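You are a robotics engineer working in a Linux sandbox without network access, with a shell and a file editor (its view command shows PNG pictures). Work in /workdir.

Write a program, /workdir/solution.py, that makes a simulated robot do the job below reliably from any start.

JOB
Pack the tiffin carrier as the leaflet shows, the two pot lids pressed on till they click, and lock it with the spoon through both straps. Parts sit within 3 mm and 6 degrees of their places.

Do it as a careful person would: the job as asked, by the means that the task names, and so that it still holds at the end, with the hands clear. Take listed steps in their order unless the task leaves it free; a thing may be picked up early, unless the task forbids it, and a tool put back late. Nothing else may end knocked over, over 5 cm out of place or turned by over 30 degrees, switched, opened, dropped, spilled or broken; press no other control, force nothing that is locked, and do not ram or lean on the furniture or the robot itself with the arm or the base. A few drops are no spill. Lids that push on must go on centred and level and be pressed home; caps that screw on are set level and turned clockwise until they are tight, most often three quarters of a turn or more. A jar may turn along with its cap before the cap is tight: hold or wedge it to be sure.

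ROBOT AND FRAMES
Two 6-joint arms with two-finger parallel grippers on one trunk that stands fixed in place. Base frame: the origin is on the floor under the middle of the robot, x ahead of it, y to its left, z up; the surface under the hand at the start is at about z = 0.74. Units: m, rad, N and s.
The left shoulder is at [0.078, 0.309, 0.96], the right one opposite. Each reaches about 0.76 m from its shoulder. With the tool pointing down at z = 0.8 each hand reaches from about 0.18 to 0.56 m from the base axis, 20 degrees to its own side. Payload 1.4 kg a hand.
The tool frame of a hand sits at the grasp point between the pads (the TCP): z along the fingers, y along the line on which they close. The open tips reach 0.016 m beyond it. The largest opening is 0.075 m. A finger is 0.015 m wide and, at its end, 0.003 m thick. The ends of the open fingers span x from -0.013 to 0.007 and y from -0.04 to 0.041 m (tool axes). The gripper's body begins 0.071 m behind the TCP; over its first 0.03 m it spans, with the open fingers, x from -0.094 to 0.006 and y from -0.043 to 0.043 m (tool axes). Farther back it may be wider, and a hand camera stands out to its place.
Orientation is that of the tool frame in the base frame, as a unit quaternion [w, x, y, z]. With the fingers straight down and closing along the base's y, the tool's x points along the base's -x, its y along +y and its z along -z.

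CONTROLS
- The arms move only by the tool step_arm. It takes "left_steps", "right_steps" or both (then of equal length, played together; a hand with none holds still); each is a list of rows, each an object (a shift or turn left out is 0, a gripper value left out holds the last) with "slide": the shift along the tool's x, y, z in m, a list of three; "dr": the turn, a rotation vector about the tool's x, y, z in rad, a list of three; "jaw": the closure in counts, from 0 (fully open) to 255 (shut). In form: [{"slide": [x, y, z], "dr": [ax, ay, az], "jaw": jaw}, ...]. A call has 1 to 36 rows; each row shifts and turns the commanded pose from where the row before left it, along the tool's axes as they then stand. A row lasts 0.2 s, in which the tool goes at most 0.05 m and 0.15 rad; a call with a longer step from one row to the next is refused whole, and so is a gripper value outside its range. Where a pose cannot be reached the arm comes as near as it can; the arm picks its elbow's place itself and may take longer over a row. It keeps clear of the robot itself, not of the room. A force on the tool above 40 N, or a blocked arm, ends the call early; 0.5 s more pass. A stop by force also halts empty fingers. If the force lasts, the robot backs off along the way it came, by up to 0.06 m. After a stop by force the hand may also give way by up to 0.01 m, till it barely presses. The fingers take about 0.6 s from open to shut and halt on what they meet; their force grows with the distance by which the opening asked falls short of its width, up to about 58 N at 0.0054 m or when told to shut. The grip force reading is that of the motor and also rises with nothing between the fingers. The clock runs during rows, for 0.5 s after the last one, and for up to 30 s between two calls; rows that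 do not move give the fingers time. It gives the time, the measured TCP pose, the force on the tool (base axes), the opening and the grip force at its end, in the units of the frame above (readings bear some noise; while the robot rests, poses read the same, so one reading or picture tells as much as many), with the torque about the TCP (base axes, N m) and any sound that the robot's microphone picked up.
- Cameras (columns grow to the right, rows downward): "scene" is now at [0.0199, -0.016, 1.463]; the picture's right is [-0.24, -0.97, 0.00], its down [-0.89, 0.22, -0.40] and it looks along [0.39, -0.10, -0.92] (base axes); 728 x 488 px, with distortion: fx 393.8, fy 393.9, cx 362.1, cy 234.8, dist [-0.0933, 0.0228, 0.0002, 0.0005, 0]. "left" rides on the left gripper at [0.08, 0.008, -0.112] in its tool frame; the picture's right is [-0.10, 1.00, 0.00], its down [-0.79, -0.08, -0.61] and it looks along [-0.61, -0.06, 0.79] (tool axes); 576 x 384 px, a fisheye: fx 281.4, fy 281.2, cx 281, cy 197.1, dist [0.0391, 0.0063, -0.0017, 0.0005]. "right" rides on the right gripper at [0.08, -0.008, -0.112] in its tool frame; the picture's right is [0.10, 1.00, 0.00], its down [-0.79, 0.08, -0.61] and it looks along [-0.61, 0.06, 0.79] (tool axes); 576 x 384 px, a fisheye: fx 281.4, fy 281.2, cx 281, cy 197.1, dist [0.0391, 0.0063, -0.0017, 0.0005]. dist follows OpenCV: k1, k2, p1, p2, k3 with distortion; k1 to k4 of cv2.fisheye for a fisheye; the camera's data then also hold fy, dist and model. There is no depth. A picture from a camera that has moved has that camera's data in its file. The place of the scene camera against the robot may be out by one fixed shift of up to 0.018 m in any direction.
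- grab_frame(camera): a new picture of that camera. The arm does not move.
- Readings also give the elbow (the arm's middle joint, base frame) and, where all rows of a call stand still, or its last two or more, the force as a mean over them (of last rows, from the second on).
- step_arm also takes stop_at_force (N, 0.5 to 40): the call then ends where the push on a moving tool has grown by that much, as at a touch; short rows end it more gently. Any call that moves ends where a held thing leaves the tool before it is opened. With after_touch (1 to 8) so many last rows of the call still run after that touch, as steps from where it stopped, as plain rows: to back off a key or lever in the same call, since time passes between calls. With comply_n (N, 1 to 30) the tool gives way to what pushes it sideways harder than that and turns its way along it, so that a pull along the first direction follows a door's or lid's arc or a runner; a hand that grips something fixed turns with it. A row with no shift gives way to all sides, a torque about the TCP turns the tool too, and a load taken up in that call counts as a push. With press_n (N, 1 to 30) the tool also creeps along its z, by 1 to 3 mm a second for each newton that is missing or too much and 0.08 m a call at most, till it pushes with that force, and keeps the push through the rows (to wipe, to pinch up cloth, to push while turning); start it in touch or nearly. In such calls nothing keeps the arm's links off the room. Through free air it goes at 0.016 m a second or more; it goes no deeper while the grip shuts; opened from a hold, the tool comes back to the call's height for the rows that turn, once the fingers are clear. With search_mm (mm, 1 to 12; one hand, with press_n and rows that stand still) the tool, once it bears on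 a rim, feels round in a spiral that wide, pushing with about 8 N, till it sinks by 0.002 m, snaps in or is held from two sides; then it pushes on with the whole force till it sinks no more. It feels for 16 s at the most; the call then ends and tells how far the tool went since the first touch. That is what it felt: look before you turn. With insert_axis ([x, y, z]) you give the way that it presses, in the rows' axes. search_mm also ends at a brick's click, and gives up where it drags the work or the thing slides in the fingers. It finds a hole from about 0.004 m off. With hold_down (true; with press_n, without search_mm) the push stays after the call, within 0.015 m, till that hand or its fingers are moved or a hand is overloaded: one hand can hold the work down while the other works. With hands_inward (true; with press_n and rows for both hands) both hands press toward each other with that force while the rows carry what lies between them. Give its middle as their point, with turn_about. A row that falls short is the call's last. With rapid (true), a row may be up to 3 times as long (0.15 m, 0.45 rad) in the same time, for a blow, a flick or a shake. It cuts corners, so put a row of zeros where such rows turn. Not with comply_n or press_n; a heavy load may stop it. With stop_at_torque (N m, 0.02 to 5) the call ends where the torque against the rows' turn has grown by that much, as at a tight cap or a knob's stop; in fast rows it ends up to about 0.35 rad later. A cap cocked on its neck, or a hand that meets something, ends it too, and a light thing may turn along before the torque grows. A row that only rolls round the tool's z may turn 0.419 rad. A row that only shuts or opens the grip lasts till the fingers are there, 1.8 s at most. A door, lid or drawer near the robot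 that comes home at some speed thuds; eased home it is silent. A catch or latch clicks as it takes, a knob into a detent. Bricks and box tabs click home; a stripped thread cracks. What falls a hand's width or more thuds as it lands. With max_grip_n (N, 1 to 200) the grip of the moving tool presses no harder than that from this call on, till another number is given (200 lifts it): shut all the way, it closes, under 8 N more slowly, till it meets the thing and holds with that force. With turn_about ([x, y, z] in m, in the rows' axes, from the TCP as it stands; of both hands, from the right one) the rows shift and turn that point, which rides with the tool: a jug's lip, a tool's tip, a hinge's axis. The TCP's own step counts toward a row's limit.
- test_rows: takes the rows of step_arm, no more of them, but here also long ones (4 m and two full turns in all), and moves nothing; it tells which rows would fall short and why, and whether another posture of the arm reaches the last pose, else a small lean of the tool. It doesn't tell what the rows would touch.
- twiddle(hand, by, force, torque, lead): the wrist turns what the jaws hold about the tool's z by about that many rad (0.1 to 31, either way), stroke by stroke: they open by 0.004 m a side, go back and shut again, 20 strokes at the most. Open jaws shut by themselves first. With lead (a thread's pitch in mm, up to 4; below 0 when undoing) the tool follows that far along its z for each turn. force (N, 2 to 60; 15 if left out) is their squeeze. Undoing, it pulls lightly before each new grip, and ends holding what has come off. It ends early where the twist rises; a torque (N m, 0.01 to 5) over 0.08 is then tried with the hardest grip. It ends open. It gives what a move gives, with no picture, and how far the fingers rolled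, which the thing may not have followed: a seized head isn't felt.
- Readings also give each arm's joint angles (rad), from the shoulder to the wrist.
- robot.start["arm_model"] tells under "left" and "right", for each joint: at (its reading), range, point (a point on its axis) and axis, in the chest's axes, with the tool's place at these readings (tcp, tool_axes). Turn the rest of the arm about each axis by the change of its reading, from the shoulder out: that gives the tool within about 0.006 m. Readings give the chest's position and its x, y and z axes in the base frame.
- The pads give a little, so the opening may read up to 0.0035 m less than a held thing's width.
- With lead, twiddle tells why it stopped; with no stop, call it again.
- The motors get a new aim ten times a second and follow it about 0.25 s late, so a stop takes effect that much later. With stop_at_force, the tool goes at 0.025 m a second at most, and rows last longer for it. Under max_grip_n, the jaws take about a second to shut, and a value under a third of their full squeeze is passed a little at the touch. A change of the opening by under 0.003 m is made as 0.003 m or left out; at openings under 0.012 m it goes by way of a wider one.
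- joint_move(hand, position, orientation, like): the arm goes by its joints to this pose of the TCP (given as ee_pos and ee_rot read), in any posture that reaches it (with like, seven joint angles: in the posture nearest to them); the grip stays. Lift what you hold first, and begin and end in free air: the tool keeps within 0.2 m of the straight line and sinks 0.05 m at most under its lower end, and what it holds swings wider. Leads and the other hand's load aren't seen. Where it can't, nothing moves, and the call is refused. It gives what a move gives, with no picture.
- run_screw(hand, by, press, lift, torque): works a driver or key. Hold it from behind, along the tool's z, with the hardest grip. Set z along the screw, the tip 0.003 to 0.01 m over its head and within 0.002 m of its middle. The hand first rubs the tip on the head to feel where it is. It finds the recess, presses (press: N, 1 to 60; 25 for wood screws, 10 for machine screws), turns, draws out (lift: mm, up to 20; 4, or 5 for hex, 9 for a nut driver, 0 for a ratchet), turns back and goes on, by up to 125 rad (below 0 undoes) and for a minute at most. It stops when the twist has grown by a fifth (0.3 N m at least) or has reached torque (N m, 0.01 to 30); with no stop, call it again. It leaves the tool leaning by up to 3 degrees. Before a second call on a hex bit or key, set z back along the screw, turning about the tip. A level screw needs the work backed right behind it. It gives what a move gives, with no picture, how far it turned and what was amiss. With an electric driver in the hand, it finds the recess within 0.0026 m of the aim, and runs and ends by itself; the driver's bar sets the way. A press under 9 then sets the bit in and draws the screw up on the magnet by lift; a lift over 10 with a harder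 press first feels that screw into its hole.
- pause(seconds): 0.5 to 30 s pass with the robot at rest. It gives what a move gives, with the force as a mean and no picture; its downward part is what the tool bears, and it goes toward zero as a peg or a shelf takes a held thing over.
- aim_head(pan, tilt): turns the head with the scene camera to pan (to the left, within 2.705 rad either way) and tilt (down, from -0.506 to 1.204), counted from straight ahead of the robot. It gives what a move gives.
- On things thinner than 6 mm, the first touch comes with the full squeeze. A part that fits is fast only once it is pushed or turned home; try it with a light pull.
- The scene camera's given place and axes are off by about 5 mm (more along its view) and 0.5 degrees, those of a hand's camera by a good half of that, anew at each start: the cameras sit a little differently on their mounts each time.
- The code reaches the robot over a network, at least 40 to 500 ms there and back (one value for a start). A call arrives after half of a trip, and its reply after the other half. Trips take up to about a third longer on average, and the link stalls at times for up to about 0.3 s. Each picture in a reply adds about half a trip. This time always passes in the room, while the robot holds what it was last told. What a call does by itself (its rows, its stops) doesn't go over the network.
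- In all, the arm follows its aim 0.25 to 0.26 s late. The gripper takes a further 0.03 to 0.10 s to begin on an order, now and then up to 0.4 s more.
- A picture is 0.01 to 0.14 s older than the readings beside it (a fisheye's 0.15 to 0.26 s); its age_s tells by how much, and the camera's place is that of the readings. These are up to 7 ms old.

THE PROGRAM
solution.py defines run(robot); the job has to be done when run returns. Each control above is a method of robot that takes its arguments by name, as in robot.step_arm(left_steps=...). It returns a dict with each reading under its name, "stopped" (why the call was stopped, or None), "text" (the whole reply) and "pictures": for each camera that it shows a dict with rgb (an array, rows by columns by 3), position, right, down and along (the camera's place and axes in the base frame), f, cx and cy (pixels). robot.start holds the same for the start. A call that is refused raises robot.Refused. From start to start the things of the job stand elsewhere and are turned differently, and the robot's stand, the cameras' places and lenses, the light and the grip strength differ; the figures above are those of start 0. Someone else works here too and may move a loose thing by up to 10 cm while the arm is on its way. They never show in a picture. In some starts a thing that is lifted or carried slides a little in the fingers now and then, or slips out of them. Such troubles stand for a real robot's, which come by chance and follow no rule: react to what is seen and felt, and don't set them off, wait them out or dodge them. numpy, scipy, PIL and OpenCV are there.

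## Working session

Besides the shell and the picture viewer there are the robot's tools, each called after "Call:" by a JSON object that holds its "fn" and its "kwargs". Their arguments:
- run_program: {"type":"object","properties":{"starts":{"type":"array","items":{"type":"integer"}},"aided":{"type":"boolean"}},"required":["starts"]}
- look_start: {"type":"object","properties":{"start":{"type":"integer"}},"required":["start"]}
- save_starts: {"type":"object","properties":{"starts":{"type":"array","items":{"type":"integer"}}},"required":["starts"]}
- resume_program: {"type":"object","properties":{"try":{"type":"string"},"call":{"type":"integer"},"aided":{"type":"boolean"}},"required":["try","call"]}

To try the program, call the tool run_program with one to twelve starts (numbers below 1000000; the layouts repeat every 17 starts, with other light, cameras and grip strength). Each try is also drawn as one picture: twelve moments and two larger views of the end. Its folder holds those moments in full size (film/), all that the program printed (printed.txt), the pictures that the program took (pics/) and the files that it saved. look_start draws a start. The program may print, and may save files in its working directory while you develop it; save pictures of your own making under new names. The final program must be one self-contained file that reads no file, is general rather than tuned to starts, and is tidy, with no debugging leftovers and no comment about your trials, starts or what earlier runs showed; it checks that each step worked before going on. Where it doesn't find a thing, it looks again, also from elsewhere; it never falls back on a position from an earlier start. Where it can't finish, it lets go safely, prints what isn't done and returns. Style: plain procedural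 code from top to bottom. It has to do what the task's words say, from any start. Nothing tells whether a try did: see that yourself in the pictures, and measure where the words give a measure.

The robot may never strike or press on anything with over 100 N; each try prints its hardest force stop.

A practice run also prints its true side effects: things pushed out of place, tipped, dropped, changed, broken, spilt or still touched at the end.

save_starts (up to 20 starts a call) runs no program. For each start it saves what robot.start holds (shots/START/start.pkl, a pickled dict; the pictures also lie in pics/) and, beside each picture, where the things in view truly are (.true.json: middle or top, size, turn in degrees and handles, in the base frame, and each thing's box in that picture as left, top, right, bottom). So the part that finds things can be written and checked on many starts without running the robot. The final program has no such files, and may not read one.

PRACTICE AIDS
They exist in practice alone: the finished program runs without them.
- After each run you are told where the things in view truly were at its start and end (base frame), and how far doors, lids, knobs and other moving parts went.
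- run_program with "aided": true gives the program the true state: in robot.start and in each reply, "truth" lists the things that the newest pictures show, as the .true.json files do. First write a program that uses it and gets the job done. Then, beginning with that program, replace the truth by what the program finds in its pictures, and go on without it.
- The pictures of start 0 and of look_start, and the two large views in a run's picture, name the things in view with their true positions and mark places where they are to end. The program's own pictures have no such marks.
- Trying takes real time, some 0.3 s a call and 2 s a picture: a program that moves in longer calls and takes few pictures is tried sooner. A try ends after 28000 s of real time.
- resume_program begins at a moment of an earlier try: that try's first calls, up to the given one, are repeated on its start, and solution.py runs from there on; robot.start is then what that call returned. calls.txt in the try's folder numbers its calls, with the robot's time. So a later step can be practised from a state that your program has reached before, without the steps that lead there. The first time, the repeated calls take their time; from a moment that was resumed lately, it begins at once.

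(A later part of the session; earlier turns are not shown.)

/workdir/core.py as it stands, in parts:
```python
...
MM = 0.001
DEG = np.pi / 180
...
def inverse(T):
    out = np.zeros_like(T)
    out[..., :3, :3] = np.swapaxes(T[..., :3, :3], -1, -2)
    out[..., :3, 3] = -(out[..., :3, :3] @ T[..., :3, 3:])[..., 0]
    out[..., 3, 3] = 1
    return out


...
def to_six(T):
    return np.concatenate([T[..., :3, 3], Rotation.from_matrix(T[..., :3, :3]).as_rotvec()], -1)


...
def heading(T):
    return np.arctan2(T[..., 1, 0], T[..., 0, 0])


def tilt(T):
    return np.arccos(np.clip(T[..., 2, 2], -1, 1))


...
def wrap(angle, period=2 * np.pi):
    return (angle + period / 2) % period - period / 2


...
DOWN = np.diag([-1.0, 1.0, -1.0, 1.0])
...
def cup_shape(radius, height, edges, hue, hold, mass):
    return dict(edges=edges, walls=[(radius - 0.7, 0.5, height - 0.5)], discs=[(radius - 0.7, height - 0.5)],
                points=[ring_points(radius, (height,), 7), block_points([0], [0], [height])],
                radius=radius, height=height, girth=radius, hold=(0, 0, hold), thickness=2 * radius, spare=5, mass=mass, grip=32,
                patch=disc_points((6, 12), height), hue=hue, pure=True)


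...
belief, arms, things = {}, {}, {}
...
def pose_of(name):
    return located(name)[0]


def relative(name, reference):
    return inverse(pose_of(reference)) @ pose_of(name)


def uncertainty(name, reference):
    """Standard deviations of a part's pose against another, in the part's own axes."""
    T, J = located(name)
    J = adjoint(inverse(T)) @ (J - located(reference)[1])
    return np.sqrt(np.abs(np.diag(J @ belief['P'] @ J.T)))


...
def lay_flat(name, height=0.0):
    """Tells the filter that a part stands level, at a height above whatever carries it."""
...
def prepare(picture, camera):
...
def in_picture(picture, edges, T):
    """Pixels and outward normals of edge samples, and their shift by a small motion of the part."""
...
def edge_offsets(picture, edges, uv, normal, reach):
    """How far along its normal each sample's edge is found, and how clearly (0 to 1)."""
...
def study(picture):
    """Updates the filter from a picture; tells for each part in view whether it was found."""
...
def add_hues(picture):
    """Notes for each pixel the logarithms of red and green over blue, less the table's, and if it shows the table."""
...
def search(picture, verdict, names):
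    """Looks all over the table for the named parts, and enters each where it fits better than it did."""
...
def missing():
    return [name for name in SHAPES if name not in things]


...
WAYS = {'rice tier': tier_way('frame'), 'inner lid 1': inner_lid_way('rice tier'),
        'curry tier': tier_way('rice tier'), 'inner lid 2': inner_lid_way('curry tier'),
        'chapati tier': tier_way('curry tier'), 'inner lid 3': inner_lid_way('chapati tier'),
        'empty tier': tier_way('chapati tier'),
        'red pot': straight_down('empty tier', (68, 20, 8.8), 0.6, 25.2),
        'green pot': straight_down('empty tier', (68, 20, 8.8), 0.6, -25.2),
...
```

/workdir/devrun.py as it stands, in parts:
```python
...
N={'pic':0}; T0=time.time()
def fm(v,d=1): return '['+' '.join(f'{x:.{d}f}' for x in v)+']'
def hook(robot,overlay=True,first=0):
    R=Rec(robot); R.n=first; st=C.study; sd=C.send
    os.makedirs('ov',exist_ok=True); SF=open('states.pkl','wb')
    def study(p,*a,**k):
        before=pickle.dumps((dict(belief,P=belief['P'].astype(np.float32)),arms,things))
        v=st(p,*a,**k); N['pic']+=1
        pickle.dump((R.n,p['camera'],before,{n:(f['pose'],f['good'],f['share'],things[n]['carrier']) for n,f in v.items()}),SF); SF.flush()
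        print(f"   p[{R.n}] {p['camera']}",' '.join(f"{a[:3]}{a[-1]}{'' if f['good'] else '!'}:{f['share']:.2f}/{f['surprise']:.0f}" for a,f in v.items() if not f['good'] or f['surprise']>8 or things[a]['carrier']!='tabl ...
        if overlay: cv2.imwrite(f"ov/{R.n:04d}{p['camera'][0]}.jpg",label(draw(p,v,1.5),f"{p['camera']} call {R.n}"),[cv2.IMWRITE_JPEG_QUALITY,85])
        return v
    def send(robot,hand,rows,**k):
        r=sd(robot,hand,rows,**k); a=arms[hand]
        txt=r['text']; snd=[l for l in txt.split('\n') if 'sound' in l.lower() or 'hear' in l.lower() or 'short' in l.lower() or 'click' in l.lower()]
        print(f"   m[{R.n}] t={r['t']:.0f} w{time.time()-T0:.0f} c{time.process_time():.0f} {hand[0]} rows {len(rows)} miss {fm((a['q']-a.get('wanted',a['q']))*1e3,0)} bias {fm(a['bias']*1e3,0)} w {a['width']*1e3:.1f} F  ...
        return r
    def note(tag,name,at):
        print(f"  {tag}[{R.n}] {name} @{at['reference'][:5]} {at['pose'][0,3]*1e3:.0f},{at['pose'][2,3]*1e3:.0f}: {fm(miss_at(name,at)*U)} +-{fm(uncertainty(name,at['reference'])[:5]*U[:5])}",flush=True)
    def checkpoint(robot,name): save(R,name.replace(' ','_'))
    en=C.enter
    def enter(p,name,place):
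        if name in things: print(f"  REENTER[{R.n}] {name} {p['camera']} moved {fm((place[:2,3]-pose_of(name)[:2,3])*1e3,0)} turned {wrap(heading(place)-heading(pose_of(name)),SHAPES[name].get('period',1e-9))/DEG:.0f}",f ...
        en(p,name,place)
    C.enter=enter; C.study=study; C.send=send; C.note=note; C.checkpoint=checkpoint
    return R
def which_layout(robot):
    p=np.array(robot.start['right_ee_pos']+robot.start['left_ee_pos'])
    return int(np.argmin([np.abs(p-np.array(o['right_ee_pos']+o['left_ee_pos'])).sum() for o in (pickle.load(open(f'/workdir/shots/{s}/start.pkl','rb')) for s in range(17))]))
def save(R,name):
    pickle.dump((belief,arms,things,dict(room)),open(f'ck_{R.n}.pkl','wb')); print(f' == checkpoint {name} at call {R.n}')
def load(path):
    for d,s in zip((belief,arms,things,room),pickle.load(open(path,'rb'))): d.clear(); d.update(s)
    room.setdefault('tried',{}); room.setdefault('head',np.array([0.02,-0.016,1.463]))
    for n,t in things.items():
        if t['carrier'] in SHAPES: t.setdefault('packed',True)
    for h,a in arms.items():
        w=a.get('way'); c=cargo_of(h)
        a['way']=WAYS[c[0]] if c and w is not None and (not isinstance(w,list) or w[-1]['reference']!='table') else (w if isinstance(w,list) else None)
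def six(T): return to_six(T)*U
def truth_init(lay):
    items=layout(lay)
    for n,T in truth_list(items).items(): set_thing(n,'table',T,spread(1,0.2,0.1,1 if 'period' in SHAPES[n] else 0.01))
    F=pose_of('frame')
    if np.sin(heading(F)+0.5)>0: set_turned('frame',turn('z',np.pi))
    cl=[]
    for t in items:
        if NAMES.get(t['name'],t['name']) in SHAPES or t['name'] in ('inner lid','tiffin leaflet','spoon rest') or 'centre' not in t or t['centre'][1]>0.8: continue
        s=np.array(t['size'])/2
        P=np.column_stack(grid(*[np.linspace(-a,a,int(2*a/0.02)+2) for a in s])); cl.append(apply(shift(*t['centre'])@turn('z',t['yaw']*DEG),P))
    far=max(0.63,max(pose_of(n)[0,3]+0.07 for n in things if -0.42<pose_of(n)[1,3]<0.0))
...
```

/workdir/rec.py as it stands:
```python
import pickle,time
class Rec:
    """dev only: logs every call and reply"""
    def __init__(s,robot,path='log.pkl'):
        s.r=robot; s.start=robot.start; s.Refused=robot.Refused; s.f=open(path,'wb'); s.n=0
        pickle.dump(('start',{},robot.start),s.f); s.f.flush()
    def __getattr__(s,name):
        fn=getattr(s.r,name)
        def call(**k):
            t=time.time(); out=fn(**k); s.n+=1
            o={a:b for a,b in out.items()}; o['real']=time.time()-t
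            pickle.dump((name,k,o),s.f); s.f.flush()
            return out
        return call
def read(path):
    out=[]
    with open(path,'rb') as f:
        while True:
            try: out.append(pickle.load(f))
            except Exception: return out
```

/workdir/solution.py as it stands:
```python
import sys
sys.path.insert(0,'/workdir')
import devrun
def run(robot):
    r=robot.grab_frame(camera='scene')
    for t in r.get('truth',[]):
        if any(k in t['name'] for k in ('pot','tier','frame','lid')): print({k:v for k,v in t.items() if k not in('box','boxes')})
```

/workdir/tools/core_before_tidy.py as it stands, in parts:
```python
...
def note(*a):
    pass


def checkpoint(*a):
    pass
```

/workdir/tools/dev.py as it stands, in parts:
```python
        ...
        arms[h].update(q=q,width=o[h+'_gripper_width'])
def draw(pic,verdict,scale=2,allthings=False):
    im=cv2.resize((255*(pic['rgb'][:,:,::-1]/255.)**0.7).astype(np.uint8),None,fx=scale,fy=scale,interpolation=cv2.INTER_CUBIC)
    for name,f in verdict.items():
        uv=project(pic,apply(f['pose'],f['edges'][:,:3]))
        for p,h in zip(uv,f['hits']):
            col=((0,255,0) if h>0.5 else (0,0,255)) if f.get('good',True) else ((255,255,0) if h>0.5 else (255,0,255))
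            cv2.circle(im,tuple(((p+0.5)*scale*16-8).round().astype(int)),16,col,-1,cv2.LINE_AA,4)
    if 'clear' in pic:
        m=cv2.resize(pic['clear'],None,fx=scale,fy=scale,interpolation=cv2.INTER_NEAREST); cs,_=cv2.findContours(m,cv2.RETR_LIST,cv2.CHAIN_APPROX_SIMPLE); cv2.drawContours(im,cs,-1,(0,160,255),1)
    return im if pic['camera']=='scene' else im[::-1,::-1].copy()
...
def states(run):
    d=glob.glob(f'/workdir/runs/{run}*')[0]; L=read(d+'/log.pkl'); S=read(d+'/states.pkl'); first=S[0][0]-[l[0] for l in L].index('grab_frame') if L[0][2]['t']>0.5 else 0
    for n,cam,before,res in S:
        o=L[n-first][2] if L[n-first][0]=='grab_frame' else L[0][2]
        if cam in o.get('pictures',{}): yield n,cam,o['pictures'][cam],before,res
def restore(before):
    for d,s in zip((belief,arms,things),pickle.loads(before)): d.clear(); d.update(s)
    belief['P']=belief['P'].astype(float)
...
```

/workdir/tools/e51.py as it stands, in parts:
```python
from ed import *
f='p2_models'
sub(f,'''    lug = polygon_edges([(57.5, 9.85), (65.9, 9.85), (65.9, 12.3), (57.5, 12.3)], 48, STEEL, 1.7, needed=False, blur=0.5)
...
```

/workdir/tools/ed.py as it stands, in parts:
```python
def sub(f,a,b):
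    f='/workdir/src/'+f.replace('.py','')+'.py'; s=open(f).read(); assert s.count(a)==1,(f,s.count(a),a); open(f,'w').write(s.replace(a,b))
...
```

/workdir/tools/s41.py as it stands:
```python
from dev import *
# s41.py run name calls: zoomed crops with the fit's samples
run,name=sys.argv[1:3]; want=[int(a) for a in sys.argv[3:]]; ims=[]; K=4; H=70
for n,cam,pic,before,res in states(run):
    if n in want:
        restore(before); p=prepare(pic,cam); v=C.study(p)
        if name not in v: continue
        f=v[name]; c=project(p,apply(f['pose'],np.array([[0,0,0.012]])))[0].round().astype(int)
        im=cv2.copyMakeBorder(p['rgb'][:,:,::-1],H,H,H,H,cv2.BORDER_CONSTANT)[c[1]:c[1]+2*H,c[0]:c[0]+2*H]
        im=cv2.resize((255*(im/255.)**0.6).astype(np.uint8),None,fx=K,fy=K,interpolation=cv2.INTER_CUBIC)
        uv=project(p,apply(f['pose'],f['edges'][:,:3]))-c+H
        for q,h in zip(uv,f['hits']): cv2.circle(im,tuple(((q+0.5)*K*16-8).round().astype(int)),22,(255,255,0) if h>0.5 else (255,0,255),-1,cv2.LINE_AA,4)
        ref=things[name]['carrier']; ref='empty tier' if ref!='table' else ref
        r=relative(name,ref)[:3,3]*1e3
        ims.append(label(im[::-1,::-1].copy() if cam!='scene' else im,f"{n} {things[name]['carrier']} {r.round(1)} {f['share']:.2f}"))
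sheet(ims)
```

```bash
cd /workdir/tools; cat > e52.py <<'E'
from ed import *
sub('p2_models','''                radius=radius, height=height, girth=radius, hold=(0, 0, hold), thickness=2 * radius, spare=5, mass=mass, grip=32,
                patch=''','''                radius=radius, height=height, girth=radius, hold=(0, 0, hold), thickness=2 * radius, spare=5,
                mass=mass, grip=32, patch=''')
def rep(f,a,b):
    s=open(f).read(); assert s.count(a)==1,(f,a); open(f,'w').write(s.replace(a,b))
rep('dev.py',"        for p,h in zip(uv,f['hits']):","        for p,h in zip(uv,hits(pic,f)):")
rep('dev.py',"def draw(","def hits(pic,f):\n    uv,normal,_,_=in_picture(pic,f['edges'],f['pose']); o,c=edge_offsets(pic,f['edges'],uv,normal,1.5); return c*(np.abs(o)<0.9)\ndef draw(")
rep('s41.py',"f['hits']","hits(p,f)")
rep('../devrun.py',"""    C.enter=enter; C.study=study; C.send=send; C.note=note; C.checkpoint=checkpoint
""","""    C.enter=enter; C.study=study; C.send=send
    O={k:getattr(C,k) for k in 'advance align plan review outdoes let_go put press check_heading'.split()}
    def advance(robot,hand,name,way,start,end,last):
        note('aligned',name,start)
        if last: checkpoint(robot,name+' hover')
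        ok=O['advance'](robot,hand,name,way,start,end,last); note('step' if ok else 'BLOCKED',name,end); return ok
    def plan(name,way,graze=0.0):
        leg=O['plan'](name,way,graze)
        if not graze: print('=====',name,leg['hand'],round(leg['cost'],1),'lean %.0f'%(tilt(leg['grasp']@DOWN)/DEG),leg['grasp'][:3,3]/MM,leg['way'][-1]['reference'],leg['end'][:2,3]/MM); N['leg']=leg
        return leg
    def review(robot): checkpoint(robot,'errand'); O['review'](robot)
    def outdoes(other,fit):
        r=O['outdoes'](other,fit)
        if r: print('   SLIP',round(fit['found']),round(other['found']),(to_six(inverse(fit['pose'])@other['pose'])*U).round(1))
        return r
    def let_go(robot,hand,name,way):
        try: O['let_go'](robot,hand,name,way)
        finally: note('left',name,way[-1])
    def put(robot,hand,name,way):
        if 'leg' in N: print('  in hand',to_six(N['leg']['grasp']@relative(name,hand))*U,arms[hand]['width'])
        O['put'](robot,hand,name,way)
    def check_heading(p):
        h=heading(pose_of('frame')); O['check_heading'](p); d=wrap(heading(pose_of('frame'))-h)/DEG
        if abs(d)>0.01: print('   TURNED',round(d))
    for k in ('advance','plan','review','outdoes','let_go','put','check_heading'): setattr(C,k,locals()[k])
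""")
rep('../devrun.py',""" miss {fm((a['q']-a.get('wanted',a['q']))*1e3,0)}""","")
E
python e52.py; cd ..; ./build.sh; awk 'length>120' core.py | wc -l; diff <(python -c "
import ast;print(ast.unparse(ast.parse(open('tools/core_before_tidy.py').read())))") <(python -c "
import ast;print(ast.unparse(ast.parse(open('core.py').read())))") | cut -c1-190; cd tools; export OMP_NUM_THREADS=1; cat s13.py | head -20
```

```text
0
241c241
<     return dict(edges=edges, walls=[(radius - 0.7, 0.5, height - 0.5)], discs=[(radius - 0.7, height - 0.5)], radius=radius, height=height, points=[ring_points(radius, (height,), 7), block
---
>     return dict(edges=edges, walls=[(radius - 0.7, 0.5, height - 0.5)], discs=[(radius - 0.7, height - 0.5)], points=[ring_points(radius, (height,), 7), block_points([0], [0], [height])], 
633c633
<     return dict(motion=motion, H=H[:6, :6] - through @ H[6:, :6], pull=pull[:6], surprise=pull[:6] @ motion, found=found.sum(), share=found @ needed / needed.sum(), edges=edges, residual=r
---
>     return dict(motion=motion, H=H[:6, :6] - through @ H[6:, :6], pull=pull[:6], surprise=pull[:6] @ motion, found=found.sum(), share=found @ needed / needed.sum(), edges=edges)
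659c659,660
<             seen = against_background(seen[~hidden(apply(eye @ T, seen[:, :3]), eye[:3, 3], in_view)], eye @ T, eye[:3, 3])
---
>             seen = seen[~hidden(apply(eye @ T, seen[:, :3]), eye[:3, 3], in_view)]
>             seen = against_background(seen, eye @ T, eye[:3, 3])
678c679
< def likeliest(picture, name, poses, edges, count):
---
> def likeliest(picture, poses, edges, count):
703c704,705
<     steps = np.tanh(contrast(picture, edges, uv[:, None] + normal[:, None] * np.arange(-40, 41)[:, None], normal, 1.5) / 20)
---
>     across = uv[:, None] + normal[:, None] * np.arange(-40, 41)[:, None]
>     steps = np.tanh(contrast(picture, edges, across, normal, 1.5) / 20)
706c708
<     guesses = likeliest(picture, name, T @ np.array([to_pose(slip) for slip in slips[best]]), edges, 4)
---
>     guesses = likeliest(picture, T @ np.array([to_pose(slip) for slip in slips[best]]), edges, 4)
744d745
<                 note_slip(name, fit, other)
763,765d763
< 
< def note_slip(name, fit, other):
<     print('   SLIP', name, round(fit['found']), round(other['found']), (to_six(inverse(pose_of(name)) @ other['place']) * (1000.0, 1000.0, 1000.0, 57, 57, 57)).round(1))
819c817,818
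<     at, which = np.nonzero((np.abs(local - (-0.045, 0, -0.034)) - others[:, 3:] < np.array([52, 65, 50]) * MM + FAR).all(-1))
---
>     off_middle = np.abs(local - (-0.045, 0, -0.034)) - others[:, 3:]
>     at, which = np.nonzero((off_middle < np.array([52, 65, 50]) * MM + FAR).all(-1))
895c894,895
<                         cost[rod_distance(worst[None], scaled[:, None], scaled[None])[:, 0] < -1.5 * free.min()] = np.inf
---
>                         passing = rod_distance(worst[None], scaled[:, None], scaled[None])[:, 0]
>                         cost[passing < -1.5 * free.min()] = np.inf
935,936c935,938
<         least[HANDS.index(hand)] = np.where(joint_room(keys).min(-1) > 0.06, strain(keys).max(-1) + extra + 5 * unseen ** 2, np.inf)
<     return dict(name=name, ways=ways, tools=tools, least=least, known={}, others=surroundings((name,)) - (0, 0, 0, graze))
---
>         costs = strain(keys).max(-1) + extra + 5 * unseen ** 2
>         least[HANDS.index(hand)] = np.where(joint_room(keys).min(-1) > 0.06, costs, np.inf)
>     others = surroundings((name,)) - (0, 0, 0, graze)
>     return dict(name=name, ways=ways, tools=tools, least=least, known={}, others=others)
971c973,974
<             transit = blend(hand, *readings_for(hand, np.array([departure[0], arrival[0]]) @ grasp), (None, inverse(grasp)))
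---
>             ends = readings_for(hand, np.array([departure[0], arrival[0]]) @ grasp)
>             transit = blend(hand, *ends, (None, inverse(grasp)))
1019c1022
<         arms[hand] = dict(load=np.zeros(3), load_at=np.zeros(3), bias=np.zeros(6), gap=0.075, way=None)
---
>         arms[hand] = dict(load=np.zeros(3), load_at=np.zeros(3), bias=np.zeros(6), gap=0.075, way=None, clicked=False)
1076c1079
<         arms[hand]['clicked'] = arms[hand].get('clicked') or any((word in reply.get('heard', '') for word in ('snap', 'click')))
---
>         arms[hand]['clicked'] |= any((word in reply.get('heard', '') for word in ('snap', 'click')))
1109c1112
<     arm.update(load=load, wanted=goals[-1])
---
>     arm['load'] = load
1116c1119
<     wanted = arm['wanted'] = arm['q'] + step
---
>     wanted = arm['q'] + step
1245c1248
<         fit = best_refit(picture, name, likeliest(picture, name, headings, shape['edges'], 3), sigma, in_view)
---
>         fit = best_refit(picture, name, likeliest(picture, headings, shape['edges'], 3), sigma, in_view)
1248,1251c1251,1258
< def overlap(name, T, other, place):
<     """Whether two parts would stand on each other."""
<     spines = [apply(pose, block_points(np.linspace(-1, 1, 9) * (SHAPES[part]['radius'] - SHAPES[part]['girth']), [0], [0])) for part, pose in ((name, T), (other, place))]
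<     return cdist(spines[0][:, :2], spines[1][:, :2]).min() < 0.75 * (SHAPES[name]['girth'] + SHAPES[other]['girth']) * MM
---
> def spine(name, T):
>     """Points along the middle of a part, as seen from above."""
>     half = SHAPES[name]['radius'] - SHAPES[name]['girth']
>     return apply(T, block_points(np.linspace(-1, 1, 9) * half, [0], [0]))[:, :2]
> 
> def overlaps(name, T, places):
>     """Whether a part at the pose T would stand on one of the parts at the given places."""
>     return any((cdist(spine(name, T), spine(other, place)).min() / MM < 0.75 * (SHAPES[name]['girth'] + SHAPES[other]['girth']) for other, place in places.items()))
1263c1270
<             if not any((overlap(kind[0], place, *other) for other in taken.items())):
---
>             if not overlaps(kind[0], place, taken):
1267d1273
<     note_offers(offers)
1269c1275
<         if name in taken or (fit and worth < SHAPES[name].get('sure', 0.55)) or any((overlap(name, place, *other) for other in taken.items())):
---
>         if name in taken or (fit and worth < SHAPES[name].get('sure', 0.55)) or overlaps(name, place, taken):
1322c1328
<     doubted = [name for name in verdict if things[name]['carrier'] == 'table' and (thorough or not verdict[name]['good'])]
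---
>     doubted = [name for name, fit in verdict.items() if things[name]['carrier'] == 'table' and (thorough or not fit['good'])]
1362d1367
<         print('   TURNED', round(angle / DEG))
1398,1400d1402
< 
< def note_offers(offers):
<     pass
1416,1417c1418,1421
<     fine = {157: ((1.2, 0.9, 0.5), 0.6), 37: ((1.5, 1.2, 0.8), 0.7), 14.6: ((1.1, 4, 4), 2)}
<     return [stop('frame', (171, 0, 213), (3, 1.5, 1.5)), stop('frame', (157.5, 0, 213), (2, 3, 3.5), 1.6)] + [stop('frame', (x, 0, 208.6), *fine.get(x, ((4, 3, 3.5), 1.6))) for x in (157, 
---
>     fine = {157: ((1.2, 0.9, 0.5), 0.6), 37: ((1.5, 1.2, 0.8), 0.7)}
>     before = [stop('frame', (171, 0, 213), (3, 1.5, 1.5)), stop('frame', (157.5, 0, 213), (2, 3, 3.5), 1.6)]
>     through = [stop('frame', (x, 0, 208.6), *fine.get(x, ((4, 3, 3.5), 1.6))) for x in (157, 147, 135, 122, 104, 86, 66, 52, 37, 27)]
>     return before + through + [stop('frame', (14.6, 0, 209.2), (1.1, 4, 4), 2)]
1450,1452d1453
< def goal_at(name, at):
<     return like(name, poses_of([at])[0], pose_of(name))
< 
1460c1461,1462
<     picks = options(name, shift(z=np.array([rise_of(name), 0])) @ pose_of(name), graze=graze, shunned=room['tried'].get(name, ()))
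---
>     approach = shift(z=np.array([rise_of(name), 0])) @ pose_of(name)
>     picks = options(name, approach, graze=graze, shunned=room['tried'].get(name, ()))
1470c1472,1473
<                 between.append((detour + pair_bounds(picks, middle).min() + pair_bounds(middle, puts).min(), middle, down))
---
>                 bound = detour + pair_bounds(picks, middle).min() + pair_bounds(middle, puts).min()
>                 between.append((bound, middle, down))
1597c1600
<     """Goes from one stop to the next, if near by the joints that keep the line best; tells whether the part got there."""
---
>     """Goes from one stop to the next, if near by the joints that best keep the line; tells if the part got there."""
1605c1608,1609
<             nudge(robot, hand, best_step(hand, *leading(hand, name, goal, np.r_[(0.5 + 2 * line ** 2) * MM, turns])), free=False)
---
>             tolerance = np.r_[(0.5 + 2 * line ** 2) * MM, turns]
>             nudge(robot, hand, best_step(hand, *leading(hand, name, goal, tolerance)), free=False)
1607d1610
<             note('step', name, end)
1610d1612
<         note('step', name, end)
1633d1634
<             note('aligned', name, way[index])
1637d1637
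<             note('BLOCKED', name, end)
1647c1647
< def press(robot, hand, name, way):
---
> def press(robot, hand, name):
1652d1651
<             note(f'press {force}', name, way[-1])
1673d1671
<         note('left', name, at)
1703c1701
<         press(robot, hand, name, way)
---
>         press(robot, hand, name)
1710d1707
<     print('=====', name, hand, round(leg['cost'], 1), 'lean %.0f' % (tilt(leg['grasp'] @ DOWN) / DEG), leg['grasp'][:3, 3] / MM, leg['way'][-1]['reference'], leg['end'][:2, 3] / MM)
1719d1715
<     print('  in hand', to_six(leg['grasp'] @ relative(name, hand)) * (1000.0, 1000.0, 1000.0, 57, 57, 57), arms[hand]['width'])
1782c1778
<     """Brings the places of the carrier and the loose parts up to date; what neither hand nor head found is sought anew."""
---
>     """Brings the places of the carrier and the loose parts up to date; what is no longer found is sought anew."""
1820,1821c1816,1817
<     nearest = np.argmin(np.linalg.norm(spots - pose_of('frame')[:2, 3], axis=1))
<     if abs(skew) < 6 * DEG and np.linalg.norm(spots[nearest] - pose_of('frame')[:2, 3]) < 0.012 and (fixed[nearest] > 0.07):
---
>     away = np.linalg.norm(spots - pose_of('frame')[:2, 3], axis=1)
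>     if abs(skew) < 6 * DEG and away.min() < 0.012 and (fixed[np.argmin(away)] > 0.07):
1852d1847
<             checkpoint(robot, 'errand')
1872c1867
<     except Trouble as trouble:
---
>     except (Trouble, robot.Refused, LookupError, ValueError) as trouble:
1874,1880c1869,1870
<         print(f'Stopped, as {trouble}. Not in place:', ', '.join((name for name in WAYS if not packed(name))) or 'nothing')
< 
< def note(*a):
<     pass
< 
< def checkpoint(*a):
<     pass
---
>         left_over = ', '.join((name for name in WAYS if not packed(name)))
>         print(f"Stopped ({trouble}). Not in place: {left_over or 'nothing'}.")
"""plans for all parts from a run's first checkpoint"""
import sys; sys.path.insert(0,'/workdir')
from devrun import *
for run in sys.argv[1:]:
    d=glob.glob(f'/workdir/runs/{run}*')[0]; cks=sorted(glob.glob(d+'/ck_*.pkl'),key=lambda f:(int(''.join(c for c in f.split('/')[-1] if c.isdigit()) or 0)))
    if not cks: print(run,'no ck'); continue
    load(cks[0]); t0=time.time(); legs=0
    for h in SIDE: arms[h].update(q=PARKED)
    print(run,'L',int(d.split('start')[1])%17,'wall %.2f'%room['wall'],missing(),end=': ')
    if missing(): print(); continue
    while not packed('spoon') and legs<40:
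        name,way=next_errand(); legs+=1
        try: leg=plan(name,way)
        except Trouble as e: print('FAIL',name,end=' '); set_thing(name,way[-1]['reference'],way[-1]['pose'],0.001); things[name]['packed']=True; continue
        h=leg['hand']; q=readings_for(h,shift(z=np.array([rise_of(name),0]))@leg['start']@leg['grasp']); b=(q[:,2]-CRANK).min()
        if b<0.65 or leg['cost']>4.5 or name=='spoon': print(f"{name[:3]}{name[-1]} {h[0]} c{leg['cost']:.1f} l{np.arctan2(*( (leg['grasp'][:3,:3].T@UP)[[0,2]]*-1))/DEG:.0f} r{np.arcsin(leg['grasp'][2,1])/DEG:.0f} b{b:.2f} >{leg['way'][-1]['reference'][:3]} |",end=' ',flush=True)
        at=leg['way'][-1]; set_thing(name,at['reference'],at['pose'],0.001); things[name]['packed']=at['reference']!='table'
    print(f'legs {legs} {time.time()-t0:.0f}s',flush=True)
```

```bash
cd /workdir/tools; export OMP_NUM_THREADS=1; python s13.py 029_start116; cat > s46.py <<'E'
import sys; sys.path.insert(0,'/workdir')
from devrun import *
from dev import states,restore
load('/workdir/runs/029_start116/ck_650.pkl')
print(six(relative('green pot','empty tier'))); lay_flat('green pot',0.0088); print(six(relative('green pot','empty tier')),uncertainty('green pot','empty tier')*U)
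lay_flat('frame'); print(six(relative('frame','table')))
for n,cam,pic,before,res in states('029_start116'):
    restore(before); p=prepare(pic,cam); v=study(p); add_hues(p); search(p,v,missing()); print(n,cam,missing()); draw(p,v); break
print(len(WAYS['spoon']),[tuple((a['pose'][:3,3]*1e3).round(1)) for a in WAYS['spoon'][-2:]])
E
python s46.py; cd ..; cp core.py solution.py; head -22 solution.py; tail -42 solution.py
```

```text
029_start116 L 14 wall -0.63 []: redd r c7.9 l-16 r0 b1.70 >red | spon r c3.0 l-8 r0 b0.78 >fra | legs 22 120s
[ -1.  -23.8   6.6   0.4   0.2   0. ]
[ -0.7 -24.9   8.7   0.    0.    0. ] [0.1 0.1 0.2 0.1 0.1 1.5]
[ 385.  -119.3   -0.1    0.2    0.1 -134.1]
8 scene ['red lid']
13 [(np.float64(27.0), np.float64(0.0), np.float64(208.6)), (np.float64(14.6), np.float64(0.0), np.float64(209.2))]
"""Pack a tiffin carrier with two soft arms.

The leaflet's order: frame, rice tier, inner lid, curry tier, inner lid, chapati tier, inner lid,
empty tier, two pots, their lids, top lid, handle, spoon.

One Kalman filter holds the pose of every part and the errors of the arms and cameras; each picture
updates it by fitting the parts' outlines. Grasps and paths are searched against a model of the
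hands. Poses are 4x4 matrices in metres; the shapes of parts and hands are given in millimetres.
"""
import contextlib
import itertools

import cv2
import numpy as np
from scipy.ndimage import binary_erosion
from scipy.sparse.csgraph import dijkstra
from scipy.spatial import ConvexHull
from scipy.spatial.distance import cdist
from scipy.spatial.transform import Rotation

MM = 0.001
DEG = np.pi / 180

def next_errand():
    """The next part to be moved, and its way; parts that later ones hide are no longer looked for."""
    done = list(itertools.takewhile(packed, WAYS))
    for i, name in enumerate(done):
        things[name]['covered'] = any(later in TIERS + ('top lid',) for later in done[i + 1:])
    name = list(WAYS)[len(done)]
    return (siting() if things['rice tier']['carrier'] == 'table' else None) or (name, WAYS[name])


def pack(robot):
    """Runs errand after errand; after a mishap it frees the hands and goes on."""
    mishaps, upset = 0, False
    for _ in range(100):
        try:
            if upset:
                free_hands(robot)
            upset = False
            review(robot)
            carry(robot, *next_errand())
        except Trouble as trouble:
            print(f'Mishap: {trouble}.')
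            mishaps, upset = mishaps + 1, True
        if packed('spoon'):
            return
        if mishaps > 24:
            break
    raise Trouble('too much has gone wrong')


def run(robot):
    begin_belief()
    begin_arms(robot)
    try:
        survey(robot)
        pack(robot)
        free_hands(robot)
        print('The carrier is packed and locked.')
    except (Trouble, robot.Refused, LookupError, ValueError) as trouble:
        give_up(robot)
        left_over = ', '.join(name for name in WAYS if not packed(name))
        print(f'Stopped ({trouble}). Not in place: {left_over or "nothing"}.')
```

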